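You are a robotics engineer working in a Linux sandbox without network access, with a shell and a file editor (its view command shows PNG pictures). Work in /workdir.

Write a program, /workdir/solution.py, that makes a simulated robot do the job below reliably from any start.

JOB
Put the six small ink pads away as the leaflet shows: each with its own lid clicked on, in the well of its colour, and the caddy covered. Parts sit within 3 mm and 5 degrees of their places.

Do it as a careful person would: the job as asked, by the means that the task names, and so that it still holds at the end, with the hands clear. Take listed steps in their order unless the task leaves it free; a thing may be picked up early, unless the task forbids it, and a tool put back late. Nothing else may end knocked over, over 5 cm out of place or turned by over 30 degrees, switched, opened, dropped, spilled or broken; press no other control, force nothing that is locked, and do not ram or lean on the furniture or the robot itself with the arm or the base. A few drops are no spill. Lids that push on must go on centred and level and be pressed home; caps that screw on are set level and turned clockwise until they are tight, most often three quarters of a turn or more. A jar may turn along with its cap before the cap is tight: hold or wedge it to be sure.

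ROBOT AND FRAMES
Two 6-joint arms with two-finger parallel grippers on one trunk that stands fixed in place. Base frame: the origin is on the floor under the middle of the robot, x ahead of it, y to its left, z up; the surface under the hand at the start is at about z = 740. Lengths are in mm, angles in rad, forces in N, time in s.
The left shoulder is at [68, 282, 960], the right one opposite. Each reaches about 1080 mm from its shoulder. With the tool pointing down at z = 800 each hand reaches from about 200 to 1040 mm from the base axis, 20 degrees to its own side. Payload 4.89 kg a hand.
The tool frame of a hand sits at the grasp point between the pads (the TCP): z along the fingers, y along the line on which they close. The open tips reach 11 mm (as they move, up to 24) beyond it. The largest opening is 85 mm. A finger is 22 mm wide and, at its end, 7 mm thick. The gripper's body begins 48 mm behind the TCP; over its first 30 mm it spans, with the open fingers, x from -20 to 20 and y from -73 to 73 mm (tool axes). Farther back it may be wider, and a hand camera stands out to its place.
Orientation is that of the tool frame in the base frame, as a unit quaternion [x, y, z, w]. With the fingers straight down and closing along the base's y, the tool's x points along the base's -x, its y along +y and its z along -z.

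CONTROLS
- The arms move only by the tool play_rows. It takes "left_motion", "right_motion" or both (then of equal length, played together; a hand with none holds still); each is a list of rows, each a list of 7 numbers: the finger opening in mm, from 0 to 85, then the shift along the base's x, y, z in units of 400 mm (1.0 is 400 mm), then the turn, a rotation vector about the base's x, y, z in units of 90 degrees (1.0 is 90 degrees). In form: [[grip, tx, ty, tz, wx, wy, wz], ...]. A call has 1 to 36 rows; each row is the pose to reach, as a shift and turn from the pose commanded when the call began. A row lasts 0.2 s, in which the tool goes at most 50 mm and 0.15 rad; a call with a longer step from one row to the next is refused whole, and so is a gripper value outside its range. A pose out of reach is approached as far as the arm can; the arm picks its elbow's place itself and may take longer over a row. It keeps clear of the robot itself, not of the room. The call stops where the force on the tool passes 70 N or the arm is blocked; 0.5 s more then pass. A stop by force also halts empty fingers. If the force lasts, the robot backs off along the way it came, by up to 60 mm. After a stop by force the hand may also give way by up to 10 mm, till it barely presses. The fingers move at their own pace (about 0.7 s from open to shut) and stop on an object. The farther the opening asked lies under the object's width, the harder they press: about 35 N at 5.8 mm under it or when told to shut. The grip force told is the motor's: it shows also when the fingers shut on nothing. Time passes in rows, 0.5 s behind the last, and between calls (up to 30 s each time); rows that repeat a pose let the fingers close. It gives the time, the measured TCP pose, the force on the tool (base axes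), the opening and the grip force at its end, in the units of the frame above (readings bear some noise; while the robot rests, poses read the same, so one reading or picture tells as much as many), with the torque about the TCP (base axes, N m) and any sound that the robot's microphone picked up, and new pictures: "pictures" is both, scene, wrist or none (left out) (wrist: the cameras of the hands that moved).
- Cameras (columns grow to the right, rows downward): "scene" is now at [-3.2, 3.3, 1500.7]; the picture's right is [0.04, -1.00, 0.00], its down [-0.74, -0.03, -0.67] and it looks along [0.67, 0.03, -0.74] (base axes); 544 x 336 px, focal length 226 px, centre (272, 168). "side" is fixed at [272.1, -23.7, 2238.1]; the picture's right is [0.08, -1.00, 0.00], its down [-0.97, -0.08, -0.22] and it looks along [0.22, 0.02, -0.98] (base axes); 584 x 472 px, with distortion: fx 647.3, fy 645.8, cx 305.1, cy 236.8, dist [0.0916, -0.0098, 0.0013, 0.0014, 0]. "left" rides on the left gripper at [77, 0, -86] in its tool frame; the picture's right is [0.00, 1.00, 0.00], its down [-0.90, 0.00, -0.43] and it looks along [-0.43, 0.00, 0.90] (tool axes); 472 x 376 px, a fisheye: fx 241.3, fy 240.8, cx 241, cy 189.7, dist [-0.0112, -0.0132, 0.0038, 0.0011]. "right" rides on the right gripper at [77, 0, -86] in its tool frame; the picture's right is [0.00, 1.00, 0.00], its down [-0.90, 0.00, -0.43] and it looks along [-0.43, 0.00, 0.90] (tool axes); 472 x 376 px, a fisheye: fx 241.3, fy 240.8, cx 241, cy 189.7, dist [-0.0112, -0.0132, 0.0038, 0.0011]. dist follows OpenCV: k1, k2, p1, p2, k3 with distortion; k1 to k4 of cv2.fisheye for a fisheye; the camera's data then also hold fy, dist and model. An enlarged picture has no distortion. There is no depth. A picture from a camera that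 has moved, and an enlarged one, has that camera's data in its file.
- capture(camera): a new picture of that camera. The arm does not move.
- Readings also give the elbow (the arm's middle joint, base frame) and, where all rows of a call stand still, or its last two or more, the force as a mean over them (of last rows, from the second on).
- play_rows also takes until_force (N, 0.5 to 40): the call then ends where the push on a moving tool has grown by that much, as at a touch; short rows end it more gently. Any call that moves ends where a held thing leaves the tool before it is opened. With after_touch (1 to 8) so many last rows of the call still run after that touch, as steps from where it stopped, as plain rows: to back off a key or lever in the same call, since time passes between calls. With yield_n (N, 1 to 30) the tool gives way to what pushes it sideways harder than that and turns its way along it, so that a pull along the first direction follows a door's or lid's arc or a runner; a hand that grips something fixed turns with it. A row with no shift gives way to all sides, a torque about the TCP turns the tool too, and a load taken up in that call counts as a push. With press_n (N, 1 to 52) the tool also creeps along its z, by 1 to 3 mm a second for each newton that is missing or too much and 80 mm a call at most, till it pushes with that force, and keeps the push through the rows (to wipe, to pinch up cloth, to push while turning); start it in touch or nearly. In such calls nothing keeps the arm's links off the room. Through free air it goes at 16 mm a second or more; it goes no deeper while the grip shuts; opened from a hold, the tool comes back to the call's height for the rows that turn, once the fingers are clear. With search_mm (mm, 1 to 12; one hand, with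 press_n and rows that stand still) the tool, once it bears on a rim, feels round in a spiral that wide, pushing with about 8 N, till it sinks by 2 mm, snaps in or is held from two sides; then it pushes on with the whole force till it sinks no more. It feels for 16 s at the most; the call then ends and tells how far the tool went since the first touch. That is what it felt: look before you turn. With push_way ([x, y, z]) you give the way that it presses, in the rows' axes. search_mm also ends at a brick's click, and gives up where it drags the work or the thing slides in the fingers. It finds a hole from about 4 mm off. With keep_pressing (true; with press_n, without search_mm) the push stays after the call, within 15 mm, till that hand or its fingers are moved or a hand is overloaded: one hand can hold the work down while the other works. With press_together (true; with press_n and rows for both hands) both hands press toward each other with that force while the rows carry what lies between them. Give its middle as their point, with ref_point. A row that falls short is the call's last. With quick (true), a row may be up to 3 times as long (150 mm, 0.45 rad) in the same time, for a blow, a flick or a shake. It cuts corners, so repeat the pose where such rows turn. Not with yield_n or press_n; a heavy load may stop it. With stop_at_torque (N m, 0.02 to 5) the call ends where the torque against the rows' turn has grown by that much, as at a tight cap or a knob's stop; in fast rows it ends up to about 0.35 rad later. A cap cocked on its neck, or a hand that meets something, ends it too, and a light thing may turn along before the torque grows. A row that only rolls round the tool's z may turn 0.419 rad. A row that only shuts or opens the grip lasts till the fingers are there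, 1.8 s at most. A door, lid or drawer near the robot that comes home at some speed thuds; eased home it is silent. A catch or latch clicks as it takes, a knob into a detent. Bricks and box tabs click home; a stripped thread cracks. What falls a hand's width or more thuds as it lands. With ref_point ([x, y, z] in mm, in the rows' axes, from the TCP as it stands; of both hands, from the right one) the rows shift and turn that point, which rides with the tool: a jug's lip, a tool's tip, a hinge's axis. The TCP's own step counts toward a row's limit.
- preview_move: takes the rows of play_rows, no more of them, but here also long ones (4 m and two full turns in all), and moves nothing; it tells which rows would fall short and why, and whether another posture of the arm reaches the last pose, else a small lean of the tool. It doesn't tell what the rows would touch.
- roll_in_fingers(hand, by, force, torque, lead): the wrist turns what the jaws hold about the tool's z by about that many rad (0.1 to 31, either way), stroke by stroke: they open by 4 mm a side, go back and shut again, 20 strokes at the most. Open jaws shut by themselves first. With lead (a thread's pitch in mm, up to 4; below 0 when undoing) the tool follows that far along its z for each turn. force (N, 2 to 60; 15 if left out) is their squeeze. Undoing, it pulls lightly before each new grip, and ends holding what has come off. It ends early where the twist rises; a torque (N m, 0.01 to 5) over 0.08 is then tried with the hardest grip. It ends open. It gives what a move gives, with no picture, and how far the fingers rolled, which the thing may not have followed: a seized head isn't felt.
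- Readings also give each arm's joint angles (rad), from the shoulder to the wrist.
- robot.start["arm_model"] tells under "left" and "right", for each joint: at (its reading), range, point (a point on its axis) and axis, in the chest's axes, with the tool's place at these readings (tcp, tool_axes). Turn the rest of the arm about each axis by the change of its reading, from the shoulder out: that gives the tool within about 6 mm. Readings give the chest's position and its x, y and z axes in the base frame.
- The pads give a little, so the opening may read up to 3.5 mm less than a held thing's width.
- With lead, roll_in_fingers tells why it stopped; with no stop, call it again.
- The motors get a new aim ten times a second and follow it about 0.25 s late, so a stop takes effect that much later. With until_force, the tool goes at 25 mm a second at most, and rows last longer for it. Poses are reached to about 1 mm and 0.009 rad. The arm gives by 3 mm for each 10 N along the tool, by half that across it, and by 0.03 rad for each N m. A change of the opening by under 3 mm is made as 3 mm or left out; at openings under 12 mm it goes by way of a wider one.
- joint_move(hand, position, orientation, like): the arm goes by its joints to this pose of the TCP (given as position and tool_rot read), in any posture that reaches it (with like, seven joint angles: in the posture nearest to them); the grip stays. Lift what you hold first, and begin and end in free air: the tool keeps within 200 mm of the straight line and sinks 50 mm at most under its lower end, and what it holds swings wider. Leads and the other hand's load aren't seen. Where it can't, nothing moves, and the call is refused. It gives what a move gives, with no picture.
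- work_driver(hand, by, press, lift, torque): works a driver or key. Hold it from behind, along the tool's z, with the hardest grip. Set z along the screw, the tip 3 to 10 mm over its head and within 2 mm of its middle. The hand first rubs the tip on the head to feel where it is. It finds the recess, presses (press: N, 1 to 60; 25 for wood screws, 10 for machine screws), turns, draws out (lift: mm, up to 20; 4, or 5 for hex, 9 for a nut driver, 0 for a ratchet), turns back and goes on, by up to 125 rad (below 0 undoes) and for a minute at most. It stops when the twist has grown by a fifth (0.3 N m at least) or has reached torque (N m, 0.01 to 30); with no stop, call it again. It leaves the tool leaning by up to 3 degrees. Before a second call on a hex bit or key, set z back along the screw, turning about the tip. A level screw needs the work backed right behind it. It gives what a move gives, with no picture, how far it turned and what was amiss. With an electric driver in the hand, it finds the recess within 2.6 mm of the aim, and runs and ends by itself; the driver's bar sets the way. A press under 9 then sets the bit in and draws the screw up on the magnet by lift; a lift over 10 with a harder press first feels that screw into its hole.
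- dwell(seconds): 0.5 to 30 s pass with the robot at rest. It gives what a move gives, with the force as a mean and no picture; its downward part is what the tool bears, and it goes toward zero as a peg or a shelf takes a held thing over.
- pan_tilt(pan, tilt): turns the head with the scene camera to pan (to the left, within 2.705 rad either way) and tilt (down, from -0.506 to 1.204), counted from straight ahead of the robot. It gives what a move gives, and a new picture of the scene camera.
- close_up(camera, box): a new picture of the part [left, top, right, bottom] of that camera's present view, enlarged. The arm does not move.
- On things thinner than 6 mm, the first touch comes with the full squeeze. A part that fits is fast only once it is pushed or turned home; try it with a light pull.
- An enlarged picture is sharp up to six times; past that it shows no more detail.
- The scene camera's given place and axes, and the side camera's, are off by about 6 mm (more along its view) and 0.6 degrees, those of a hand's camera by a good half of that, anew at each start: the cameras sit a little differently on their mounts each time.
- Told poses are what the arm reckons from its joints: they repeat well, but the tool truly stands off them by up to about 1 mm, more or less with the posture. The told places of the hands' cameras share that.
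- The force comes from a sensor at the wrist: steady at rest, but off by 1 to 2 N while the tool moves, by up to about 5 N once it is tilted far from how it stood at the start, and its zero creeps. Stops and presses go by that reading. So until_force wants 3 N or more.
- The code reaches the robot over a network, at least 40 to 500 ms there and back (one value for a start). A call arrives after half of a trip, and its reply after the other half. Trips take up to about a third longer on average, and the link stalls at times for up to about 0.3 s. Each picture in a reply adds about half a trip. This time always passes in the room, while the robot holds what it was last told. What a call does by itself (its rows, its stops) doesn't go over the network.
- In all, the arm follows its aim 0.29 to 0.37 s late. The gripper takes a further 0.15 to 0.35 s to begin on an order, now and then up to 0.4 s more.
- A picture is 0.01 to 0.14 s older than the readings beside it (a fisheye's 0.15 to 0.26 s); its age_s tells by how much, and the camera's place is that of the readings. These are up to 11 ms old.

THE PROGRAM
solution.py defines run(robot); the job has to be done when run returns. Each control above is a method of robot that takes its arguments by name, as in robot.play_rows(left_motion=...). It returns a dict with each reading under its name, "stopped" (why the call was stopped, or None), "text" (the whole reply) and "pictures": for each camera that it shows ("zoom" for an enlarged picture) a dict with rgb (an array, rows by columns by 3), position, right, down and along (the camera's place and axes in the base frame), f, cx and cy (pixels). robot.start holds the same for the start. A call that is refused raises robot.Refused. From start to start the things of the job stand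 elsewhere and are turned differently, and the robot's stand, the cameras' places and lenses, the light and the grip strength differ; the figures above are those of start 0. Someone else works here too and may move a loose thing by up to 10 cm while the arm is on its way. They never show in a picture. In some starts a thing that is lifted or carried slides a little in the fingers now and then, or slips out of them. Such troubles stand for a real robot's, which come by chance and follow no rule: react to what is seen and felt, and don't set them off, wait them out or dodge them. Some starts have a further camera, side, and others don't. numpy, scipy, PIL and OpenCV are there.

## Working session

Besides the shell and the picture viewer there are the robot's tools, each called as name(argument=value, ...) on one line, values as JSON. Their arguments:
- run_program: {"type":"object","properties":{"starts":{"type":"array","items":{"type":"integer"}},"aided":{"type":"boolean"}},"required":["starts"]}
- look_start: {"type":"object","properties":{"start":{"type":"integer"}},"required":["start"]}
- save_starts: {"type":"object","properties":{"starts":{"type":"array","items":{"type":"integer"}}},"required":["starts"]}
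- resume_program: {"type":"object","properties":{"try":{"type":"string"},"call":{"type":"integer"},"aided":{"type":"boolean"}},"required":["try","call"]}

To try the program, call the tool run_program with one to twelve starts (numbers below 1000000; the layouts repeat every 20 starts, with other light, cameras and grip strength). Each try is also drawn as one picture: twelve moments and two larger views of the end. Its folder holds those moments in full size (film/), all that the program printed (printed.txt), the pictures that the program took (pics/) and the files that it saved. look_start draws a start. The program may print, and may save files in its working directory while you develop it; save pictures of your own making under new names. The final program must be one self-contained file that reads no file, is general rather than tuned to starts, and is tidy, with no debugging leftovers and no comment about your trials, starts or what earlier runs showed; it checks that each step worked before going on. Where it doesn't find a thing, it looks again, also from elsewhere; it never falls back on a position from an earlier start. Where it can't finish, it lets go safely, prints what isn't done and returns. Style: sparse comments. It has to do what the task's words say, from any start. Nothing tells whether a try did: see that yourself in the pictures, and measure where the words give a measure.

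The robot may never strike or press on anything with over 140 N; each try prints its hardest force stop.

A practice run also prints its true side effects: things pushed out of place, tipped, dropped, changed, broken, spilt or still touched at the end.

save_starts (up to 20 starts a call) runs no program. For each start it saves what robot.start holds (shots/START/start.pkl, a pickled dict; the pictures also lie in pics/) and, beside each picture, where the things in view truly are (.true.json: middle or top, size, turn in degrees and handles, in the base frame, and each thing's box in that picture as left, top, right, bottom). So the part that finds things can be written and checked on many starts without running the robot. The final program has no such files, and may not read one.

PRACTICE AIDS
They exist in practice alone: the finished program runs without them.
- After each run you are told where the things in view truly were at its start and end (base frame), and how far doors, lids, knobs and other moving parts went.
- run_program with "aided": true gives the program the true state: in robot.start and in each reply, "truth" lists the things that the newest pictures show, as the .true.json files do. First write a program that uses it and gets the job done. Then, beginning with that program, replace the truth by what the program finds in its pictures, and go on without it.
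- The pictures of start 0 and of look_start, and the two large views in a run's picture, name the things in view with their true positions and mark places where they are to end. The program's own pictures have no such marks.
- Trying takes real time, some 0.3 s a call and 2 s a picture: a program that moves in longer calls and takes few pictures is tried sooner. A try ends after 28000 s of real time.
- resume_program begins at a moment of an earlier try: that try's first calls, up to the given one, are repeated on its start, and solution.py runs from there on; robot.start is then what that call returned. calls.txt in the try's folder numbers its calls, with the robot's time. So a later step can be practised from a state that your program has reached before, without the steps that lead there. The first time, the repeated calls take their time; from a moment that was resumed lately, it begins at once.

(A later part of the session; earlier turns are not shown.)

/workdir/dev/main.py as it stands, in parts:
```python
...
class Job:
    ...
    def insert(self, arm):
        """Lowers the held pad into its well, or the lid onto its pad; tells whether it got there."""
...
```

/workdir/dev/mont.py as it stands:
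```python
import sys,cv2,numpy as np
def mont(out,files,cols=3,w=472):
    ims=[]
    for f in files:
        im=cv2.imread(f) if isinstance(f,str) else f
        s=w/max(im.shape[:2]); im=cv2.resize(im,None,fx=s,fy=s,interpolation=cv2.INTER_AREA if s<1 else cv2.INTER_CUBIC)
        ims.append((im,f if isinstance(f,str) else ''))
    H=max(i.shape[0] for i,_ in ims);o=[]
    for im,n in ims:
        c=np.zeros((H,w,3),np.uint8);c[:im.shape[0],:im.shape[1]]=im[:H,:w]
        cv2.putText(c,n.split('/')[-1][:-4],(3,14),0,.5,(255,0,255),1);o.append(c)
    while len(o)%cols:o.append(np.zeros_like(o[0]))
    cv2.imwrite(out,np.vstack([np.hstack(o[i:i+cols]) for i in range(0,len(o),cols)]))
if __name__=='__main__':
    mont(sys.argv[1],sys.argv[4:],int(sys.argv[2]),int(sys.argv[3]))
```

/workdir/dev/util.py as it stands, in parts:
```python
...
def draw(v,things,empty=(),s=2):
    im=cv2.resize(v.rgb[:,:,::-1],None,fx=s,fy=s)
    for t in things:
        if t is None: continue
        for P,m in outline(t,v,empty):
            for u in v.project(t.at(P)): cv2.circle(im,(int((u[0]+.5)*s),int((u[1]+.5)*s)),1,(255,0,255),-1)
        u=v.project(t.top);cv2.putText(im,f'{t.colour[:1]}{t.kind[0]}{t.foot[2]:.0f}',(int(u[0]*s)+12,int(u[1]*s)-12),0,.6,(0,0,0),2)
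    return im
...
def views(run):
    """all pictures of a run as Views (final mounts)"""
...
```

```bash
cd /workdir && sed -n 900,1420p dev/main.py
```

```text
                pictures.append(arm.picture(self.caddy.bounds(0)))
            mount, caddy, share = calibrate(pictures, self.match_caddy(View(pictures[-1], arm.mount)) or self.caddy)
            dbg(f"{arm.name} mount {np.round(mount * [1, 1, 1, 1e3, 1e3, 1e3], 2).tolist()} caddy {caddy.foot.round(1)} {caddy.yaw:.1f} share {share:.2f}")
            if share > 0.55:
                arm.mount = mount
                self.set_caddy(caddy)
                return caddy.foot[2]
            self.find_caddy(arm)
        raise Trouble("the caddy isn't to be seen clearly")

    def inspect(self, arm, view):
        """Maps the cover, and each patch of colour that the map doesn't explain, from an enlarged picture."""
        checked = []
        for patch in find_patches(view):
            place = view.point_on(patch.ray, self.floor + 10)
            distance = np.linalg.norm(place - view.eye)
            if (distance > (270 if self.in_caddy(place) else 480) or not 6 < patch.size * distance < 27
                    or any(patch.passes(top) < 14 for top in checked + [thing.top for thing in self.things.values()])):
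                continue
            checked.append(place)
            for thing in sight(arm.look(Thing("pad", "", place - 10 * UP).bounds(20))):
                dbg(f"   sighted {thing} {thing.foot.round(1)} tilt {thing.tilt:.0f} from {distance:.0f}")
                if thing.key not in self.done and not self.is_well(thing) and (distance < 270 or not self.in_caddy(thing.top)):
                    self.things[thing.key] = thing
        if COVER not in self.things:
            cover, likeness = find_cover(view, self.floor + np.array([-BOTTOM, 12, 28]))
            dbg(f"   cover likeness {likeness:.2f}")
            if likeness > 0.6:
                self.things[COVER] = cover

    def get_ready(self):
        self.park(self.arms[1])
        self.find_caddy(self.arms[0])
        self.floor = np.mean([self.calibrate(arm) for arm in self.arms])
        self.set_caddy(self.caddy)
        for arm in self.arms[::-1]:
            for pose in self.stops(arm, False):
                self.go_look(arm, *pose)
                self.inspect(arm, arm.look())

    def looks_at(self, place):
        """Hands and poses to see a place from three sides."""
        poses = [(np.array([*place[:2], self.floor + 135]) - about_z(yaw).apply([back, 0, 0]), hand_rot(yaw, lean))
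                 for back, yaw, lean in ((10, 0, 5), (40, 60, 5), (70, -60, 15))]
        arm = max(self.arms, key=lambda arm: min(arm.spare_reach(*poses[0]), 20) + 5 * (arm is self.active))
        return [(arm, pose) for pose in poses]

    def find_fallen(self, view, key, ruled_out):
        """Maps a pad or lid that lies on its side or upside down, if the view hints at one."""
        known = [thing for thing in self.things.values() if thing.is_round]
        bare = [thing.top for thing in known if not (key[0] == "lid" and thing.kind == "pad" and self.in_caddy(thing.top))]
        place, match = scan(view, key, self.floor + 10, bare + ruled_out)
        dbg(f"   scan {match:.2f}")
        if match < 0.55:
            return
        views = []
        for arm, pose in self.looks_at(place):
            self.go_look(arm, *pose)
            views.append(arm.look(Thing(*key, place - 10 * UP).bounds(22)))
        thing, match = home_in(views, key, place, unit(place - view.eye))
        dbg(f"   fallen {thing} {thing.waist.round(1)} axis {thing.axis.round(2)} match {match:.2f}")
        if match > 0.57 and thing.waist[2] > TABLE and all(np.linalg.norm(other.waist - thing.waist) > 9 for other in known):
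            self.things[key] = thing
        ruled_out.append(place)

    def forget(self, key):
        if key in self.things:
            self.last_seen[key] = self.things.pop(key).foot

    def search(self, key):
        """Looks for a thing round its last known place, in the caddy, and then all over the table."""
        self.forget(key)
        looks, ruled_out = self.looks_at(self.last_seen[key]) if key in self.last_seen else [], []
        looks += self.looks_at(self.caddy.foot)
        looks += [(arm, pose) for turned in (False, True) for arm in self.arms for pose in self.stops(arm, turned)]
        for arm, pose in looks:
            self.go_look(arm, *pose)
            view = arm.look()
            self.inspect(arm, view)
            if key not in self.things and key != COVER:
                self.find_fallen(view, key, ruled_out)
            if key in self.things:
                return
        raise Trouble("it isn't to be seen")

    # ------------------------------------------------------------ taking

    def covering_yaw(self, cover, yaw):
        """The hand's yaw that lines the cover up with the caddy, if it is taken at this yaw."""
        return wrap(yaw + self.caddy.yaw - cover.yaw, 180)

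    def reaches_seat(self, arm, thing, yaw):
        standing = replace(thing, foot=self.seat(*thing.key), rot=LEVEL)
        yaws = [self.covering_yaw(thing, yaw)] if thing.kind == "cover" else (0, -20 * arm.side)
        poses = [grasp_pose(standing, y, LEAN) for y in yaws]
        return max(arm.spare_reach(pos + HOVER * UP, rot) for pos, rot in poses)

    def plan_grasp(self, thing):
        """The grasp with room for the fingers that, if it can be, also serves for putting the thing in."""
        others, width, body = self.others(thing), WIDTH[thing.kind], thing.outwardly()
        ground = body.foot[2] - RADIUS * np.sin(np.radians(body.tilt))
        leans = (LEAN, 0, 28) if body.tilt < 25 else (LEAN, LEAN - body.tilt, -body.tilt, body.tilt, LEAN + body.tilt)
        best, choice = -np.inf, None
        for yaw, lean in product(range(-110, 111, 10), leans):
            pos, rot = grasp_pose(thing, yaw, lean)
            hover = pos + HOVER * (body.axis if body.tilt < 25 else UP)
            if rot.apply(UP)[2] > -0.7:
                continue
            for opening in (width + 16, width + 8):
                points = pos + rot.apply(hand_points(opening))
                room = min([other.gap(points) for other in others] + [8])
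                fit_score = (4 * room + 20 * min(room - 1, 0) + 20 * min(points[:, 2].min() - ground - 1.5, 0)
                             + opening / 2 - abs(yaw) / 15 - body.tilt * abs(rot.apply([0, 1, 0])[2]) * 2)
                if thing.kind == "cover":
                    fit_score -= abs(self.covering_yaw(thing, yaw)) / 15 + abs(wrap(yaw - thing.yaw, 180)) / 15
                for arm in self.arms:
                    spare = min(arm.spare_reach(pos, rot), arm.spare_reach(hover, rot))
                    if spare < 6:
                        continue
                    score = fit_score + min(spare, 30) / 3
                    if lean == LEAN and body is thing:
                        to_seat = self.reaches_seat(arm, thing, yaw)
                        score += 20 + (20 + min(to_seat, 30) / 3 if to_seat > 10 else 0)
                    if arm is self.active:
                        score += 2 + 2 * (abs(yaw - arm.yaw) < 5)
                    if score > best:
                        best, choice = score, Grasp(arm, pos, rot, opening, hover)
        if choice is None:
            raise Trouble("it lies out of reach")
        return choice

    def measure(self, arm, thing):
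        """A close look at a loose thing; None if it isn't there."""
        if thing.kind == "cover":
            view = arm.look()
            seen, share = fit(view, thing, (10, 5, 2, 1))
            dbg(f"   saw cover at {seen.foot.round(1)} tilt {seen.tilt:.1f} yaw {seen.yaw:.2f} share {share:.2f} likeness {cover_likeness(view, seen):.2f}")
            if min(share, cover_likeness(view, seen)) < 0.5:
                return None
        else:
            view = arm.look(thing.bounds(10))
            seen = spot(view, thing, 25)
            if seen is None or seen.key != thing.key or self.is_well(seen):
                dbg(f"   no {thing}")
                return None
            dbg(f"   saw {seen} at {seen.foot.round(1)} tilt {seen.tilt:.1f} hue {hue_of(view, seen):.0f}")
        seen = settle(view, seen, UP, 2.5 if seen.is_round else 1.2)
        ground = min(self.floor - np.array([14, BOTTOM, 0]), key=lambda z: abs(z - seen.foot[2]))
        return at_height(view, seen, ground) if seen.tilt < 1 and abs(ground - seen.foot[2]) < 2.5 else seen

    def approach(self, key):
        """Brings a hand over the thing and returns its grasp, planned from a fresh look."""
        before = None
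        if key not in self.things:
            self.search(key)
        grasp = self.plan_grasp(self.things[key])
        for _ in range(10):
            arm = self.use(grasp.arm)
            arm.travel(grasp.hover, grasp.rot, self.safe, grip=grasp.opening)
            if self.things[key].tilt > 45:
                return grasp
            seen = self.measure(arm, self.things[key])
            if seen:
                self.things[key] = seen
            else:
                self.search(key)
            grasp = self.plan_grasp(self.things[key])
            if seen and grasp.arm is arm:
                if np.linalg.norm(grasp.hover - arm.aim) < 15 and degrees_between(grasp.rot, arm.aim_rot) < 12:
                    return grasp
                if before and apart(before.foot, seen.foot) < 3:
                    arm.travel(grasp.hover, grasp.rot, self.safe, grip=grasp.opening)
                    return grasp
            before = seen
        raise Trouble("it can't be measured")

    def pick(self, thing, grasp):
        """Takes the thing and lifts it; tells whether it is in the fingers."""
        arm = grasp.arm
        arm.move((grasp.pos + 35 * unit(grasp.hover - grasp.pos), grasp.rot), grip=grasp.opening)
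        arm.feel_to(grasp.pos)
        if np.linalg.norm(arm.pos - grasp.pos) > 3:
            dbg(f"   snag at {(arm.pos - grasp.pos).round(1)}")
            self.snags += [Thing("lid", "", grasp.pos + grasp.rot.apply([0, side * (grasp.opening / 2 + 20), TIP + 4]))
                           for side in (-1, 1)]
        else:
            arm.shut_on(thing)
        arm.move((grasp.hover, grasp.rot), step=20.0)
        if not arm.held:
            self.forget(thing.key)
        return arm.held is not None

    # ------------------------------------------------------------ putting

    def plan_release(self, arm, foot):
        """The hand's yaw with most room and reach for standing the held pad or lid at foot; None if there is none."""
        others = self.others(replace(arm.held, foot=foot))
        best, choice = -np.inf, None
        for yaw in range(-60, 61, 5):
            pos, rot = arm.pose_for(foot, yaw)
            points = pos + rot.apply(hand_points(2 * RADIUS + 7))
            room = min([other.gap(points) for other in others] + [3])
            spare = min(arm.spare_reach(pos, rot), arm.spare_reach(pos + HOVER * UP, rot))
            score = 4 * room + min(spare, 30) / 5 - abs(yaw) / 20
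            if spare > 6 and score > best:
                best, choice = score, yaw
        return choice

    def free_spot(self, arm):
        """A clear place on the board and the hand's yaw there; for a pad or lid one that both hands reach."""
        load = arm.load()
        if load.kind == "cover":
            return self.caddy.foot + [0, 275 * arm.side, -BOTTOM], self.covering_yaw(load, arm.yaw)
        others = [thing for key, thing in self.things.items() if key != load.key] + [self.caddy]
        wanted = self.caddy.foot - [160, 0, BOTTOM]
        leans = FULL_LEANS if arm.quarters else [arm.lean]

        def cost(choice):
            place, yaw = choice
            standing = load.laid(place, 0, 0)
            poses = [grasp_pose(standing, yaw, lean) for lean in leans]
            points = np.vstack([pos + rot.apply(hand_points(2 * RADIUS + 7)) for pos, rot in poses])
            room = min(min(thing.gap(place[None]) - RADIUS - 25, thing.gap(points)) for thing in others)
            spare = min(arm.spare_reach(pos + HOVER * UP, rot) for pos, rot in poses)
            shared = min(other.spare_reach(place + 80 * UP, hand_rot(0, LEAN)) for other in self.arms)
            return (20 * max(10 - min(room, spare), 0) + 5 * max(20 - shared, 0) + abs(yaw) / 2
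                    + apart(place, wanted) + 2 * abs(place[0] - wanted[0]))

        places = [wanted + [dx, dy, 0] for dx in (-180, -150, -30, -15, 0, 20) for dy in range(-300, 301, 20)]
        return min(product(places, (0, 35 * arm.side, 70 * arm.side)), key=cost)

    def set_down(self, arm):
        """Stands the held thing upright on a free place; if it is too far round, by quarter turns with a new grasp each."""
        place, yaw = self.free_spot(self.use(arm))
        arm.travel(place + 80 * UP, hand_rot(yaw, LEAN) if arm.held.is_round else arm.pose_for(place, yaw)[1], self.safe)
        while arm.held:
            quarters = arm.quarters
            goal = arm.held.laid(place, yaw, quarters)
            pos, rot = arm.pose_for(goal.foot, yaw, goal.axis)
            arm.move((pos + 25 * UP, rot), (pos + 10 * UP, rot), step=15.0)
            if arm.feel_to(pos - 12 * UP) and arm.pos[2] > pos[2] + 4:
                dbg(f"   early touch {(arm.pos - pos)[2]:.1f} {arm.force}")
                arm.feel_to(pos - 12 * UP)
            self.things[goal.key] = thing = arm.load()
            dbg(f"   set down {thing} at {thing.foot.round(1)} quarters {quarters} yaw {yaw} touch {(arm.pos - pos)[2]:.1f}")
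            arm.let_go(rise=2)
            if quarters:
                pos, rot = grasp_pose(thing, yaw, FULL_LEANS[quarters == 1])
                arm.move(((arm.aim + pos) / 2 + 10 * UP, hand_rot(yaw, np.mean(FULL_LEANS))), (pos + 4 * UP, rot))
                arm.feel_to(pos)
                if not arm.shut_on(thing):
                    self.forget(thing.key)
            arm.shift((25 if arm.held else HOVER) * UP, step=20.0)

    def sight_seat(self, arm):
        """One look at the held pad or lid and at what it goes into, so that the camera's errors cancel."""
        load = arm.load()
        into_well = load.kind == "pad" or load.colour in self.clicked
        target = Thing("well" if into_well else "pad", load.colour, self.seat("pad", load.colour))
        view = arm.look(np.vstack([load.bounds(3), target.bounds(5)]))
        seen = spot(view, load, 20)
        if seen is not None:
            dbg(f"   in hand {(seen.foot - load.foot).round(2)} tilt {seen.tilt:.1f}", end="")
            seen = settle(view, seen, load.axis, 2.5 if load.kind == "pad" else 1.5)
            dbg(f" -> {(seen.foot - load.foot).round(2)}")
            arm.take(seen)
            if seen.key != load.key:
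                del self.things[load.key]
                raise Trouble("it has another colour")
        found = spot(view, target, 25, tilt=1e-4)
        if found is None or found.key != target.key or abs(found.foot[2] - self.floor) > 5:
            dbg("   no target")
            return None
        dbg(f"   target off {(found.foot - target.foot).round(2)}")
        self.set_caddy(replace(self.caddy, foot=self.caddy.foot + found.foot - target.foot))
        return found.foot + (SHOULDER if load.kind == "lid" else 0) * UP

    def insert(self, arm):
        """Lowers the held pad into its well, or the lid onto its pad; tells whether it got there."""
        (kind, colour), missed, unseen = arm.held.key, [], 0
        for _ in range(6):
            yaw = self.plan_release(arm, self.seat(kind, colour))
            if yaw is None:
                return False
            pos, rot = arm.pose_for(self.seat(kind, colour), yaw)
            arm.travel(pos + HOVER * UP, rot, self.safe)
            foot = self.sight_seat(arm)
            if foot is None:
                if (unseen := unseen + 1) > 2:
                    self.done.discard(("pad", colour))
                    return False
                self.find_caddy(arm)
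                continue
            pos, rot = arm.pose_for(foot, yaw)
            if degrees_between(rot, arm.aim_rot) > 3:
                continue
            arm.move((pos + 30 * UP, rot), (pos + 14 * UP, rot), step=15.0)
            for _ in range(3):
                goal = pos + about_z(yaw).apply([*likeliest_offset(arm.bias[kind], missed), 0])
                arm.move((goal + 11 * UP, rot))
                touched = arm.feel_to(goal - 5 * UP)
                off = about_z(-yaw).apply(arm.load().foot - foot)
                dbg(f"   touch {off.round(2)} for {about_z(-yaw).apply(goal - pos)[:2].round(2)} yaw {yaw} {arm.name} {touched}")
                if off[2] < -3.5:
                    break
                if off[2] < 3.3:
                    arm.bias[kind] = (arm.bias[kind] + off[:2]) / 2 if missed else arm.bias[kind]
                    return True
                missed.append(off[:2])
            arm.shift(HOVER * UP)
        return False

    def press(self, arm, lid, limit):
        """Pushes down in small steps until the lid clicks, the force is reached or the hand sinks."""
        start = arm.aim
        for _ in range(12):
            if arm.snapped or arm.force[2] > limit or arm.pos[2] < start[2] - 4:
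                break
            arm.shift(-3 * UP)
        dbg(f"   pressed {arm.force} sank {arm.pos[2] - start[2]:.1f} snapped {arm.snapped}")
        arm.move((np.array([*start[:2], arm.pos[2]]), arm.aim_rot))
        if arm.snapped:
            self.clicked.add(lid.colour)

    def press_from_above(self, arm, lid):
        rot = hand_rot(arm.yaw, LEAN)
        pos = lid.top - rot.apply(SHUT_TIP)
        arm.move((pos + 30 * UP, rot), grip=0)
        arm.move(rest=4)
        arm.feel_to(pos - 4 * UP)
        self.press(arm, lid, 46)
        arm.shift(HOVER * UP, rest=2)

    def put_part(self, key):
        """Puts a pad or lid in; tells whether it is seen in its place, and a lid was heard to click."""
        grasp = self.approach(key)
        arm, thing = grasp.arm, self.things[key]
        needs_click = thing.kind == "lid" and thing.colour not in self.clicked
        arm.snapped = False
        if needs_click or not self.is_seated(thing):
            if not self.pick(thing, grasp):
                return False
            if abs(arm.lean - LEAN) > 5 or not self.insert(arm):
                self.set_down(arm)
                return False
            if needs_click:
                self.press(arm, thing, 24)
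            self.things[key] = Thing(*key, self.seat(*key))
            arm.let_go()
            thing = self.measure(arm, self.things[key])
        if thing and needs_click and thing.colour not in self.clicked and self.is_seated(thing):
            self.press_from_above(arm, thing)
            thing = self.measure(arm, thing)
        if thing is None:
            return False
        self.things[key] = thing
        return self.is_seated(thing) and (thing.kind == "pad" or thing.colour in self.clicked)

    def check_lids(self, arm):
        """Tells whether all lids are seen in their places."""
        self.find_caddy(arm)
        view = arm.look(self.caddy.bounds(0))
        for colour in HUES:
            lid, share = fit(view, self.things["lid", colour], (2.0, 1.0, 0.5), height=1, tilt=0.02)
            dbg(f"   check {colour} {(lid.foot - self.seat(*lid.key)).round(1)} {share:.2f}")
            if share < 0.5 or not self.is_seated(lid):
                self.done.discard(lid.key)
        return self.done.issuperset(STEPS[:-1])

    def put_cover(self):
        """Puts the cover on; tells whether it is seen in its place."""
        if COVER not in self.things:
            self.search(COVER)
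        in_the_way = apart(self.things[COVER].foot, self.caddy.foot) < 180
        if not in_the_way and not self.check_lids(self.plan_grasp(self.things[COVER]).arm):
            return False
        grasp = self.approach(COVER)
        arm = grasp.arm
        if not self.pick(self.things[COVER], grasp):
            return False
        if in_the_way or not self.close_caddy(arm):
            self.set_down(arm)
            return False
        self.things[COVER] = arm.load()
        arm.let_go()
        self.go_look(arm, self.caddy.foot + [-35, 0, 150], hand_rot(0, 5))
        cover = self.measure(arm, self.things[COVER])
        if cover is None:
            return False
        dbg(f"   cover off {(cover.foot - self.seat(*COVER)).round(1)} tilt {cover.tilt:.1f}")
        self.things[COVER] = cover
        return self.is_seated(cover)

    def sight_cover(self, arm):
        """Notes how the cover has turned in the fingers, and where it has slid to along them, if that is clear."""
        view, load, across = arm.look(), arm.load(), arm.rot.apply([0, 1, 0])
        seen, share = fit(view, load, (12, 6, 3, 1.5, 1), height=2, tilt=0.05)
        dbg(f"   in hand {(seen.foot - load.foot).round(2)} rot {(seen.rot * load.rot.inv()).as_rotvec(degrees=True).round(1)} share {share:.2f}")
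        centred = replace(seen, foot=seen.foot - across * ((seen.foot - load.foot) @ across))
        seen, share = fit(view, centred, (3, 1.5, 1), aside=0.1, height=0.1, tilt=0.05)
        dbg(f"   fixed {(seen.foot - load.foot).round(2)} rot {(seen.rot * load.rot.inv()).as_rotvec(degrees=True).round(1)} share {share:.2f}")
        if share > 0.5:
            arm.take(seen if np.linalg.norm(seen.foot - load.foot) > 2.5 else replace(seen, foot=load.foot))

    def close_caddy(self, arm):
        """Dips a corner of the held cover's lip in, then an end, squares the caddy up with that and lays the cover flat."""
        foot = self.seat(*COVER)
        pos, rot = self.use(arm).pose_for(foot, self.covering_yaw(arm.load(), arm.yaw))
        arm.travel(pos + rot.apply([25, 0, 0]) + 40 * UP, rot, self.safe + 10)
        self.sight_cover(arm)
        pos, rot = arm.pose_for(foot, self.covering_yaw(arm.load(), arm.yaw))
        self.side = -self.side  # or the caddy would creep away
        signs = np.array([-1 if abs(self.caddy.yaw) < 90 else 1, self.side])

        def outward(xy):
            return self.caddy.rot.apply([*(signs * xy), 0])

        def pose(shift, slope, height=1.2):
            corner, tilt = foot + outward(HALF_BOX - WALL), tilt_to(unit(UP + outward(slope)))
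            return corner + tilt.apply(pos - corner) + outward(shift) + height * UP, tilt * rot

        cornerwise, endwise, flat = (0.045, 0.07), (0, 0.07), (0, 0)
        arm.move(pose((-5, -5), cornerwise, 30), pose((-5, -5), cornerwise, 12), step=15.0)
        dipped = not arm.feel_to(pose((-5, -5), cornerwise)[0])
        dbg(f"   dipped {dipped} {arm.pos[2] - pose((-5, -5), cornerwise)[0][2]:.1f} force {arm.force}")
        if dipped:
            arm.move(pose((2.5, -4), cornerwise), pose((2.5, -4), endwise), step=1.5)
            dbg(f"   drawn force {arm.force}")
            arm.move(pose((0, -2), endwise), pose((0, 6), endwise), step=1.5)
            dbg(f"   drawn force {arm.force}")
            arm.move(pose((0, 5.6), flat), step=1.0)
            dbg(f"   flat force {arm.force}")
            touched = arm.feel_to(pose((0, 5.6), flat, -5)[0])
            dbg(f"   touch {(arm.load().foot - foot).round(2)} {touched} force {arm.force}")
            if touched and abs(arm.load().foot[2] - foot[2]) < 2.5:
                self.set_caddy(replace(self.caddy, foot=arm.load().foot))
                return True
        arm.shift(HOVER * UP)
        return False

    def attempt(self, key):
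        dbg(f"{key[1]} {key[0]}")
        try:
            return self.put_cover() if key == COVER else self.put_part(key)
        except Dropped:
            print(f"{name(key)}: slipped out of the fingers")
            arm = self.active
            dbg(f"   dropped near {arm.pos.round()} opening {arm.opening}")
            self.forget(key)
            self.last_seen[key] = arm.pos
            arm.shift(max(self.safe - arm.aim[2], 0) * UP)
            return False

    def next_step(self, tries):
        for key in STEPS:
            needs = STEPS[:-1] if key == COVER else [("pad", key[1])] if key[0] == "lid" else []
            if key not in self.done and tries[key] < 12 and self.done.issuperset(needs):
                return key
        return None

    def work(self):
        self.get_ready()
        for key, thing in sorted(self.things.items()):
            dbg("map", thing, thing.foot.round(), round(thing.tilt))
        self.put_all()

    def put_all(self):
        tries = Counter()
        while key := self.next_step(tries):
            tries[key] += 1
            try:
                if self.attempt(key):
                    self.done.add(key)
                    self.snags = []
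            except Trouble as trouble:
                print(f"{name(key)}: {trouble}")
                tries[key] += 5
                self.free_hands()

    def free_hands(self):
        for arm in self.arms:
            if arm.held:
                with suppress(Dropped):
                    self.set_down(arm)

    def withdraw(self):
        self.free_hands()
        for arm in self.arms:
            self.park(arm)


LOG = []


def dbg(*a, **k):
    with open("debug.txt", "a") as f:
        print(*a, **k, file=f)


def run(robot):
    np.set_printoptions(suppress=True)
    try:
        run_(robot)
    finally:
        import pickle
        pickle.dump(LOG, open("log.pkl", "wb"))


def run_(robot):
    job = Job(robot)
    try:
        job.work()
    except (Trouble, robot.Refused) as trouble:
        print("Stopped:", trouble)
    job.withdraw()
    left = [name(key) for key in STEPS if key not in job.done]
    print("Not done: " + ", ".join(left) if left else "All pads are put away and the caddy is covered.")
```

```bash
cd /workdir && cp dev/main.py solution.py && cat dev/exp_drop.py && cat dev/util.py && cat dev/evflip.py && cat dev/evneg.py && cat dev/brief.sh && ls runs | tail -12
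```

```text
_insert = Job.insert
_rng = np.random.default_rng()
_dropped = set()
def insert(self, arm):
    key = arm.held.key
    if key not in _dropped and _rng.random() < 0.6:
        _dropped.add(key)
        place = self.seat("pad", key[1]) + [*_rng.uniform(-25, 25, 2), 0]
        if _rng.random() < 0.3: place = self.caddy.foot + [-150, _rng.uniform(-100, 100), 0]
        lean = _rng.choice([15, 0, -30, -45]) if place[0] < 800 else _rng.choice([15, 35])
        arm.travel(place + 90 * UP, hand_rot(0, lean), self.safe)
        arm.held = None
        dbg(f"   DROP at {place.round()} lean {lean}")
        arm.move(grip=60)
        raise Dropped
    return _insert(self, arm)
Job.insert = insert
import sys,json,glob,pickle,re,os
sys.path.insert(0,'/workdir/dev')
from main import *
from mont import mont
np.set_printoptions(precision=2,suppress=True,linewidth=200)
def loadpic(f):
    f=f.replace('.png','');d=json.load(open(f+'.json'))
    d={k:(np.array(v) if isinstance(v,list) else v) for k,v in d.items()}
    d['rgb']=cv2.imread(f+'.png')[:,:,::-1].copy();return d
def dbgfile(run): return run+'/debug.txt' if os.path.exists(run+'/debug.txt') else run+'/printed.txt'
def mounts(run):
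    m={}
    for l in open(dbgfile(run)):
        r=re.search(r'(left|right) mount (\[.*?\])',l)
        if r:m[r[1]]=np.array(eval(r[2]))/[1,1,1,1e3,1e3,1e3]
    return m
def draw(v,things,empty=(),s=2):
    im=cv2.resize(v.rgb[:,:,::-1],None,fx=s,fy=s)
    for t in things:
        if t is None: continue
        for P,m in outline(t,v,empty):
            for u in v.project(t.at(P)): cv2.circle(im,(int((u[0]+.5)*s),int((u[1]+.5)*s)),1,(255,0,255),-1)
        u=v.project(t.top);cv2.putText(im,f'{t.colour[:1]}{t.kind[0]}{t.foot[2]:.0f}',(int(u[0]*s)+12,int(u[1]*s)-12),0,.6,(0,0,0),2)
    return im
def pics(run): return [f for f in sorted(glob.glob(run+'/pics/*.png')) if not f.split('/')[-1].startswith('000_')]
class Mock:
    def __init__(s,n): s.start=pickle.load(open(f'/workdir/shots/{n}/start.pkl','rb'))

def views(run):
    """all pictures of a run as Views (final mounts)"""
    L=pickle.load(open(run+'/log.pkl','rb'));m=mounts(run);fs=pics(run)
    class V:
        log=L;files=fs
        def pic(s,n): return {**loadpic(fs[n]),'hand':(L[n]['pos'],Rotation.from_quat(L[n]['quat']),L[n]['opening'])}
        def __getitem__(s,n): return View(s.pic(n),m.get(L[n]['arm'],np.zeros(6)))
        def __len__(s): return len(L)
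    return V()
import sys,time; sys.path.insert(0,'/workdir/dev')
from util import *
from multiprocessing import Pool
jobs=[]
for R in sorted(sum((glob.glob(a) for a in sys.argv[1:]),[])):
    S=re.findall(r'\[(\d+)\]SHOT (\w+) (\w+) (\w+) (\[.*?\]) (\[.*?\])',open(R+'/debug.txt').read())
    for i in range(0,len(S),3): jobs.append((R,[int(s[0]) for s in S[i:i+3]],*S[i][1:]))
def f(j):
    R,ns,label,kind,colour,foot,axis=j;V=views(R);key=kind,colour
    axis=unit(np.array(eval(axis)));mid=np.array(eval(foot))+axis*WAIST[kind]
    known=[np.array(eval('['+re.sub(r'(\d|\.) +',r'\1,',p.strip())+']'))+[0,0,10] for k,p in re.findall(r'sighted (\w+ \w+) \[(.*?)\]',open(R+'/debug.txt').read()) if k.endswith(kind) and not k.startswith(colour)]
    known=[k for k in known if apart(k,mid)>35]
    t=time.time();sc=[scan(V[n-1],key,764,known) for n in ns];t1=time.time()-t
    s=' '.join(f'{m:.2f}/{np.linalg.norm(np.cross(mid-V[n-1].eye,unit(p[:3]-V[n-1].eye))):.0f}' for (p,m),n in zip(sc,ns))
    t=time.time();th,m=home_in([V[n] for n in ns],key,sc[0][0],unit(sc[0][0]-V[ns[0]-1].eye))
    return f'{R[9:]} {label} {colour} {kind}: scan {s} ({t1/3:.1f}s) | {m:.2f} off {(th.foot+th.axis*WAIST[kind]-mid).round(1)} ang {np.degrees(np.arccos(th.axis@axis)):.0f} ({time.time()-t:.1f}s)'
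with Pool(2) as p:
    for l in p.map(f,jobs): print(l)
import sys,time; sys.path.insert(0,'/workdir/dev')
from util import *
from multiprocessing import Pool
# negatives: wide mapping views with every true pad/lid masked
jobs=[]
for R in sys.argv[1:]:
    V=views(R);n=int(R.split('start')[1])%20
    T=[t for f in glob.glob(f'shots/{n}/pics/*.true.json') for t in (lambda j:j if isinstance(j,list) else j['things'])(json.load(open(f)))]
    wide=[i for i in range(11,36) if 'zoom' not in V.files[i] and V.log[i]['pos'][2]>900][:8:2]+[0]
    for k,i in enumerate(wide):
        for key in (('pad',list(HUES)[k]),('lid',('orange','yellow','green','blue','red')[k])):
            jobs.append((R,i,key,[np.array(t['centre']) for t in T if key[0] in t['name']]))
def f(j):
    R,i,key,known=j;v=views(R)[i];p,m=scan(v,key,764,known)
    if p is None: return None,f'{R[5:]} {i} {key} none'
    th,m2=home_in([v],key,p,unit(p-v.eye));u=v.project(p).astype(int)
    im=draw(v,[],s=1);cv2.circle(im,tuple(u),24,(255,0,255),1);cv2.putText(im,f'{key[1]} {key[0]} {m:.2f} {m2:.2f}',(5,25),0,.9,(255,0,255),2)
    return (im if m>.45 else None),f'{m:.2f}/{m2:.2f}'
with Pool(2) as p: res=p.map(f,jobs)
print(' '.join(r[1][-9:] for r in res));ims=[r[0] for r in res if r[0] is not None]
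if ims: mont('/tmp/a.png',ims[:16],4,350)
#!/bin/bash
# brief.sh runs/NNN_startS ... : one line per step
for R in "$@"; do echo "== $R"; python - "$R" <<'P'
import re,sys
out=[];cur='ready:'
for l in open(sys.argv[1]+'/debug.txt'):
    pics=re.findall(r'\[(\d+)\]',l);l=re.sub(r'\s+',' ',re.sub(r'\[\d+\]','',l)).strip()
    if m:=re.match(r'^(\w*) ?(pad|lid|cover)$',l): out.append(cur);cur=f'{m[1][:1]}{m[2][0].upper()}:';continue
    if m:=re.match(r'touch \[(.*?)\] for .* yaw (\S+) (\w)\w+ (\w)',l): cur+=f' T{float(m[1].split()[2]):.1f}{m[3]}'+('' if m[2]=='0' else m[2])+('' if m[4]=='T' else '!')
    elif m:=re.match(r'pressed \[(.*?)\] sank (\S+) snapped (\w)',l): cur+=f' P{float(m[1].split()[2]):.0f}{m[3]}'
    elif m:=re.match(r'(\w)\w+ mount .* caddy \[(.*?)\] \S+ share (\S+)',l): cur+=f' {m[1]}z{m[2].split()[2]}/{m[3]}'
    elif m:=re.match(r'shut (\S+)',l): cur+='' if abs(float(m[1])-40)<1 or abs(float(m[1])-25.4)<1 else f' shut{m[1]}'
    elif m:=re.match(r'saw \w+ (pad|lid) .* tilt (\S+)',l): cur+=' s'+(f'{float(m[2]):.0f}' if float(m[2])>3 else '')
    elif m:=re.match(r'in hand \[(.*?)\] tilt (\S+)',l):
        d=max(abs(float(x)) for x in m[1].split());cur+=f' slid{d:.0f}/{m[2]}' if d>2.5 or float(m[2])>4 else ''
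    elif m:=re.match(r'target off \[(.*?)\]',l):
        d=max(abs(float(x)) for x in m[1].split());cur+=f' target{d:.0f}' if d>2.5 else ''
    elif m:=re.match(r'caddy .* share (\S+)',l): cur+=' K'+('' if float(m[1])>.85 else m[1])
    elif m:=re.match(r'saw cover .* tilt (\S+) .* share (\S+) likeness (\S+)',l): cur+=' s'+('' if float(m[1])<1 and min(float(m[2]),float(m[3]))>.8 else f'({m[1]},{m[2]},{m[3]})')
    elif m:=re.match(r'(in hand|fixed) \[(.*?)\] rot .* share (\S+)',l):
        d=max(abs(float(x)) for x in m[2].split());cur+=f' {m[1]}{d:.0f}/{m[3]}' if (d>2 and m[1]=='fixed') or float(m[3])<.7 else ''
    elif l.startswith(('drawn','flat','dipped True')): pass
    elif m:=re.match(r'touch \[(.*?)\] (\w)\w+ force',l): cur+=f' T{float(m[1].split()[2]):.1f}'+('' if m[2]=='T' else '!')
    elif m:=re.match(r'scan (\S+)',l): cur+=' n'+m[1][1:]
    elif m:=re.match(r'set down .* quarters (\S+) yaw (\S+) touch (\S+)',l): cur+=f' D{m[1]}'+('' if abs(float(m[3]))<2.5 else f'({m[3]})')
    elif l.startswith('sighted'): cur+='.'
    elif m:=re.match(r'check (\w).* (\S+)$',l): cur+='' if float(m[2])>.8 else f' [{l}]'
    elif l.startswith('map'): cur+='m'
    elif l.startswith('cover likeness'): cur+='c'+l[-4:-1].lstrip('0')
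    elif l: cur+=f' [{"#"+pics[-1]+" " if pics else ""}{l}]'
print(' | '.join(out+[cur]))
P
grep -v slipped $R/printed.txt; done
020_start33
020_start34
020_start35
020_start36
020_start37
020_start39
021_start18
021_start51
022_start42
022_start47
022_start49
022_start58
```

```bash
cd /workdir && cut -c1-150 runs/022_start49/debug.txt | head -150
```

```text
   [0]   caddy [767.   -5.1 754. ] -0.3 -> [767.7  -5.5 752.7] -0.16 share 0.94
   [1]   [2]   [3]   [4]   [5]left mount [5.1, 0.95, 2.01, -1.71, -2.6, 2.57] caddy [770.1   0.  751.6] -0.3 share 0.87
   [6]   [7]   [8]   [9]   [10]right mount [5.3, 0.84, -2.43, -2.78, -6.93, -2.62] caddy [769.9   0.2 755. ] 0.1 share 0.91
   [11]   [12]   sighted red lid [ 621.  -167.8  747.2] tilt 1 from 288
   [13]   sighted red lid [ 620.8 -169.8  743.7] tilt 4 from 387
   sighted blue lid [ 633.1 -364.8  741.7] tilt 2 from 387
   sighted yellow lid [ 527.6 -349.2  739.3] tilt 15 from 387
   [14]   sighted red pad [746.6 358.4 747. ] tilt 1 from 445
   [15]   sighted purple lid [627.   68.8 747.3] tilt 0 from 307
   [16]   sighted orange pad [755.3 164.8 747.4] tilt 0 from 467
   [17]   cover likeness 1.00
   [18]   [19]   sighted orange lid [ 548.7 -120.1  747.2] tilt 0 from 306
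   [20]   sighted green lid [478.3  29.7 738.8] tilt 0 from 303
   [21]   [22]   [23]   [24]   sighted blue pad [697.  262.  744.1] tilt 0 from 330
   sighted red pad [748.7 357.8 744.6] tilt 0 from 330
   [25]   [26]   sighted purple pad [648.8 418.5 743. ] tilt 1 from 427
   [27]   sighted red pad [749.1 358.1 744.5] tilt 1 from 475
   sighted yellow pad [825.5 419.2 742.3] tilt 1 from 475
   [28]   [29]   [30]   [31]   [32]   sighted green pad [841.1 225.9 745.8] tilt 0 from 353
   [33]map cover [ 779. -276.  749.] 0
map blue lid [ 633. -365.  742.] 2
map green lid [478.  30. 739.] 0
map orange lid [ 549. -120.  747.] 0
map purple lid [627.  69. 747.] 0
map red lid [ 621. -170.  744.] 4
map yellow lid [ 528. -349.  739.] 15
map blue pad [697. 262. 744.] 0
map green pad [841. 226. 746.] 0
map orange pad [755. 165. 747.] 0
map purple pad [649. 418. 743.] 1
map red pad [749. 358. 744.] 1
map yellow pad [825. 419. 742.] 1
purple pad
   [34]   saw purple pad at [646.2 415.6 745.6] tilt 0.4 hue 268
   shut 39.9
   DROP at [757. -52. 753.] lean -45
   dropped near [735.  30. 842.] opening 60.5
purple pad
   [35]   [36]   sighted red pad [800.1  63.4 734.5] tilt 4 from 254
   [37]   sighted purple pad [734.2 -60.9 734.8] tilt 4 from 240
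   [38]   sighted orange pad [799.7   0.9 734.7] tilt 4 from 256
   [39]   sighted green pad [734.   63.3 736.7] tilt 4 from 223
   [40]   [41]   scan 0.52
   [42]   [43]   sighted blue pad [734.1  -2.1 736. ] tilt 4 from 223
   [44]   sighted purple pad [733.2 -63.8 736.4] tilt 4 from 212
   sighted yellow pad [798.5 -64.1 734.9] tilt 4 from 212
   [45]   sighted red pad [799.5  60.5 735.2] tilt 6 from 249
   sighted orange pad [799.9  -1.5 734.2] tilt 3 from 249
   [46]   sighted orange pad [799.2  -1.6 735. ] tilt 3 from 240
   sighted yellow pad [798.4 -64.1 735. ] tilt 4 from 240
   [47]   sighted blue pad [734.2  -2.2 736. ] tilt 4 from 239
   [48]   scan 0.55
   [49]   [50]   [51]   fallen purple pad [713.7  29.  775.5] axis [-0.84 -0.04 -0.54] match 0.45
   [52]   [53]   sighted red pad [799.5  66.2 734.7] tilt 5 from 255
   [54]   sighted red pad [799.7  66.2 734.5] tilt 5 from 227
   sighted green pad [735.1  66.9 734.7] tilt 4 from 227
   [55]   sighted green pad [735.   66.8 734.5] tilt 4 from 263
   [56]   scan 0.60
   [57]   [58]   [59]   fallen purple pad [737.7 -63.2 764. ] axis [-0.46  0.26 -0.85] match 0.25
   [60]   [61]   sighted red pad [800.   62.5 735.5] tilt 4 from 241
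   [62]   sighted blue pad [734.6   1.  736.4] tilt 3 from 210
   [63]   sighted purple pad [734.6 -60.6 736. ] tilt 4 from 220
   [64]   sighted orange pad [799.2   0.5 735.8] tilt 4 from 235
   [65]   sighted yellow pad [799.4 -61.6 735.3] tilt 4 from 245
   [66]   sighted green pad [735.   62.2 736.6] tilt 4 from 217
   [67]   sighted green pad [735.2  62.2 736.2] tilt 4 from 210
   scan 0.49
   [68]   [69]   sighted blue pad [736.   -3.1 735.8] tilt 4 from 227
   [70]   sighted red pad [801.   59.8 735.3] tilt 6 from 244
   sighted orange pad [800.2  -2.9 735.4] tilt 4 from 244
   [71]   sighted purple pad [735.1 -65.6 736.6] tilt 3 from 208
   sighted yellow pad [798.9 -65.8 736.4] tilt 5 from 208
   [72]   sighted orange pad [800.2  -2.8 735.3] tilt 4 from 227
   sighted yellow pad [799.1 -65.3 735.7] tilt 4 from 227
   [73]   sighted blue pad [735.9  -3.1 735.7] tilt 4 from 251
   [74]   sighted orange lid [ 546.  -118.7  743.4] tilt 1 from 244
   sighted green lid [475.5  32.5 734.8] tilt 1 from 244
   [75]   [76]   scan 0.49
   [77]   [78]   sighted red pad [800.9  65.3 734.4] tilt 4 from 228
   sighted orange pad [800.5   2.9 734.9] tilt 5 from 228
   [79]   sighted red pad [800.5  65.6 735. ] tilt 4 from 257
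   sighted orange pad [800.4   3.3 735.3] tilt 5 from 257
   [80]   sighted red pad [800.7  65.4 734.6] tilt 4 from 207
   sighted green pad [735.8  66.9 735.9] tilt 4 from 207
   [81]   sighted purple pad [736.5 -61.6 733. ] tilt 4 from 233
   sighted green pad [735.9  66.9 736.1] tilt 4 from 233
   [82]   [83]   scan 0.51
   [84]   [85]   scan 0.43
   [86]   scan 0.36
   [87]   scan 0.47
   [88]   [89]   scan 0.44
   [90]   [91]   sighted orange pad [755.2 164.3 747.8] tilt 0 from 345
   [92]   scan 0.47
   [93]   scan 0.41
   [94]   scan 0.50
   [95]   scan 0.49
   [96]   scan 0.52
   [97]   scan 0.43
   [98]   scan 0.46
   [99]   scan 0.44
   [100]   scan 0.44
   [101]   scan 0.44
   [102]   [103]   scan 0.48
   [104]   scan 0.49
purple pad
   [105]   [106]   sighted red pad [799.2  63.4 737.9] tilt 4 from 260
   [107]   sighted orange pad [799.    0.8 738.2] tilt 4 from 262
   [108]   sighted purple pad [733.9 -60.9 739.2] tilt 4 from 246
   [109]   sighted green pad [733.2  63.  739.8] tilt 4 from 228
   [110]   scan 0.50
   [111]   [112]   sighted blue pad [734.4  -2.3 739.2] tilt 4 from 228
   sighted orange pad [799.8  -1.3 738. ] tilt 3 from 228
   [113]   sighted red pad [798.6  60.2 739.2] tilt 6 from 255
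   sighted orange pad [799.2  -1.5 738.6] tilt 3 from 255
   [114]   sighted purple pad [733.7 -64.2 740.1] tilt 4 from 216
   sighted yellow pad [799.1 -63.9 738.5] tilt 4 from 216
   [115]   sighted orange pad [799.5  -1.4 738.4] tilt 3 from 244
   sighted yellow pad [798.8 -63.8 738.9] tilt 4 from 244
   [116]   sighted blue pad [734.3  -2.5 739.3] tilt 4 from 245
   [117]   [118]   scan 0.54
   [119]   [120]   sighted red pad [798.5  67.3 738.1] tilt 6 from 261
   [121]   sighted red pad [798.8  67.1 737.8] tilt 6 from 232
   sighted green pad [734.6  67.  737.8] tilt 4 from 232
   [122]   sighted green pad [734.3  67.5 738.4] tilt 5 from 270
   [123]   [124]   scan 0.49
   [125]   [126]   sighted red pad [799.1  62.6 738.3] tilt 4 from 246
   [127]   sighted blue pad [733.8   0.5 740.3] tilt 4 from 214
   [128]   sighted orange pad [798.5   0.4 739.3] tilt 4 from 240
   [129]   sighted purple pad [734.2 -61.1 739.9] tilt 4 from 224
   [130]   sighted yellow pad [799.1 -61.8 738.8] tilt 4 from 250
   [131]   [132]   scan 0.50
   [133]   [134]   sighted blue pad [735.8  -3.5 739. ] tilt 4 from 232
   [135]   sighted red pad [800.7  60.2 737.8] tilt 5 from 250
   sighted orange pad [800.1  -2.7 738.4] tilt 4 from 250
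   [136]   sighted purple pad [735.1 -66.  740.3] tilt 4 from 212
   sighted yellow pad [799.3 -65.6 739.6] tilt 4 from 212
   [137]   sighted orange pad [800.3  -2.6 738.5] tilt 3 from 231
   sighted yellow pad [776.9 -74.8 792.4] tilt 4 from 231
   [138]   sighted blue pad [735.8  -3.4 738.8] tilt 4 from 257
   [139]   scan 0.52
   [140]   [141]   sighted red pad [799.5  66.5 738. ] tilt 4 from 233
   sighted orange pad [799.3   4.2 738.4] tilt 6 from 233
   [142]   sighted red pad [799.4  66.4 737.9] tilt 4 from 263
   sighted orange pad [799.3   4.4 738.2] tilt 6 from 263
   [143]   sighted red pad [799.7  66.3 737.5] tilt 4 from 211
   sighted green pad [734.6  67.6 739.6] tilt 5 from 211
   [144]   sighted green pad [734.7  67.4 739.5] tilt 4 from 238
   [145]   [146]   [147]   scan 0.52
   [148]   [149]   sighted red pad [749.  358.3 744.5] tilt 1 from 475
   sighted yellow pad [825.4 419.4 742.2] tilt 1 from 475
```

```bash
cd /workdir && grep -h "mount" runs/0{16,17,18,19,20,21,22}_*/debug.txt 2>/dev/null | sed 's/\[[0-9]*\] *//g' | cut -c1-130 | awk '{print}' | tail -50; python - <<'P'
import sys; sys.path.insert(0,'/workdir/dev')
from util import *
V=views('runs/022_start49')
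mont('/tmp/a.png',[draw(V[i],[],s=1) for i in (1,2,3,4,5,49,50,51)],4,380)
P
```

```text
left mount [4.79, -1.08, -1.58, -0.22, -1.76, 0.37]
right mount [1.18, 2.78, -3.13, -1.25, -4.47, 5.66]
left mount [-0.16, 0.07, -2.32, -4.33, 2.13, 9.14]
right mount [-1.42, -5.11, -6.89, -6.29, -3.62, 0.21]
left mount [-0.16, 0.07, -2.32, -4.33, 2.13, 9.14]
right mount [-1.42, -5.11, -6.89, -6.29, -3.62, 0.21]
   left mount [-0.34, -0.23, -8.15, 5.0, -0.5, -5.61] caddy [819.8 -50.1 754.1] 0.2 share 0.89
   right mount [5.16, -0.79, 3.97, -3.81, 3.12, -0.22] caddy [819.8 -49.8 754. ] -0.0 share 0.90
   left mount [-3.26, 4.1, -2.18, 4.56, -6.69, -3.25] caddy [877.1  15.7 755. ] -0.7 share 0.89
   right mount [2.04, 2.21, 6.39, -4.13, -7.27, -7.38] caddy [877.9  16.3 755.2] -0.9 share 0.92
   left mount [-1.72, -1.69, -8.61, -0.56, -2.62, -2.35] caddy [770.2  99.7 753.4] -0.3 share 0.90
   right mount [3.77, -1.14, -1.3, 3.78, -3.31, -9.48] caddy [770.1  99.9 753.5] -0.0 share 0.89
   left mount [-2.37, 0.05, -4.71, 2.0, -3.05, -5.37] caddy [869.9  50.2 754. ] 0.0 share 0.89
   right mount [0.49, 2.08, 4.48, 0.92, -1.39, -5.81] caddy [869.9  50.3 753.9] 0.0 share 0.91
   left mount [0.38, -1.5, 2.04, 1.6, -2.91, 0.88] caddy [811.5 -73.6 754.2] -176.6 share 0.90
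   right mount [3.0, 0.8, -1.28, 6.75, -3.51, 2.52] caddy [811.9 -73.5 755.1] -176.8 share 0.91
   left mount [-2.09, 3.01, 1.38, 1.84, 4.37, 0.81] caddy [770.4  -0.3 753.9] -0.1 share 0.89
   right mount [-0.98, 0.93, 0.98, -5.48, -0.96, -0.57] caddy [770.4  -0.1 753.5] 0.0 share 0.91
   left mount [-1.46, -5.53, -3.09, -3.43, 0.31, -0.52] caddy [820.  -49.9 753.6] -0.0 share 0.90
   right mount [3.36, 2.15, 4.22, -3.19, -4.15, -2.88] caddy [820.  -50.  753.9] -0.1 share 0.89
   left mount [-0.95, -1.79, -5.09, 6.08, -0.5, 6.41] caddy [810.  -49.3 754.4] 0.7 share 0.91
   right mount [2.59, 3.62, -7.47, 0.52, -11.07, 9.64] caddy [810.2 -49.  754.6] 0.6 share 0.90
   left mount [-2.74, 1.31, -0.12, 2.33, 10.58, 8.19] caddy [873.1  54.2 753. ] -0.7 share 0.88
   right mount [3.0, -1.79, -2.39, 2.9, -1.44, 7.09] caddy [872.9  53.7 754.4] -0.6 share 0.91
   left mount [2.41, -2.62, 1.44, -5.21, 1.53, 5.57] caddy [769.5 100.4 752.5] 0.2 share 0.88
   right mount [1.76, 1.75, 0.22, -5.41, -2.05, -0.01] caddy [769.9 100.1 754.8] 0.0 share 0.89
   left mount [-0.59, 2.18, -5.36, -1.79, 0.69, -4.41] caddy [ 819.7 -100.2  753.7] -0.1 share 0.89
   right mount [0.02, 5.06, -5.6, 1.52, 0.11, 2.61] caddy [820.1 -99.9 754.3] -0.0 share 0.89
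   left mount [-3.28, -2.25, 6.6, 0.58, -5.6, -2.99] caddy [819.8 -50.3 754.5] 0.2 share 0.89
   right mount [-0.27, -0.01, -5.8, -4.04, 1.73, -7.45] caddy [818.9 -50.  754.1] 0.3 share 0.89
   left mount [0.21, -2.48, 2.83, -1.37, -2.51, 3.44] caddy [ 780.6 -167.1  753. ] -175.5 share 0.09
   left mount [-0.13, -1.94, 2.1, -0.3, -0.58, 3.02] caddy [ 780.9 -167.1  754.2] -175.4 share 0.89
   right mount [3.58, 1.35, -0.89, 9.46, -4.58, 3.42] caddy [ 781.4 -166.9  754.7] -175.6 share 0.91
   left mount [1.82, 0.86, -2.67, -2.74, -2.46, 4.62] caddy [769.9  99.8 754.6] -0.0 share 0.90
   right mount [4.16, 1.79, -10.73, 3.05, 6.73, 4.06] caddy [770.1 100.  754.6] 0.1 share 0.91
   left mount [-0.66, 0.65, -2.21, -2.59, -3.0, 2.04] caddy [769.8   0.2 754. ] -0.1 share 0.89
   right mount [3.03, 2.39, -2.21, 3.06, -4.06, 1.48] caddy [770.   -0.5 754.6] -0.1 share 0.90
   left mount [1.7, -2.2, -3.21, -2.7, 0.27, -0.42] caddy [720.5  50.9 754.5] -0.1 share 0.90
   right mount [0.3, -0.55, -5.39, -2.87, -5.58, 1.67] caddy [719.8  50.1 754.4] -0.1 share 0.90
   left mount [5.1, 0.95, 2.01, -1.71, -2.6, 2.57] caddy [770.1   0.  751.6] -0.3 share 0.87
   right mount [5.3, 0.84, -2.43, -2.78, -6.93, -2.62] caddy [769.9   0.2 755. ] 0.1 share 0.91
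   left mount [-1.05, -2.88, -7.17, 1.27, 2.13, -4.24] caddy [810.7 -73.  753.1] -176.2 share 0.90
   right mount [0.13, 1.94, -1.14, -0.08, -5.84, -1.88] caddy [811.3 -73.8 754.2] -176.5 share 0.87
```

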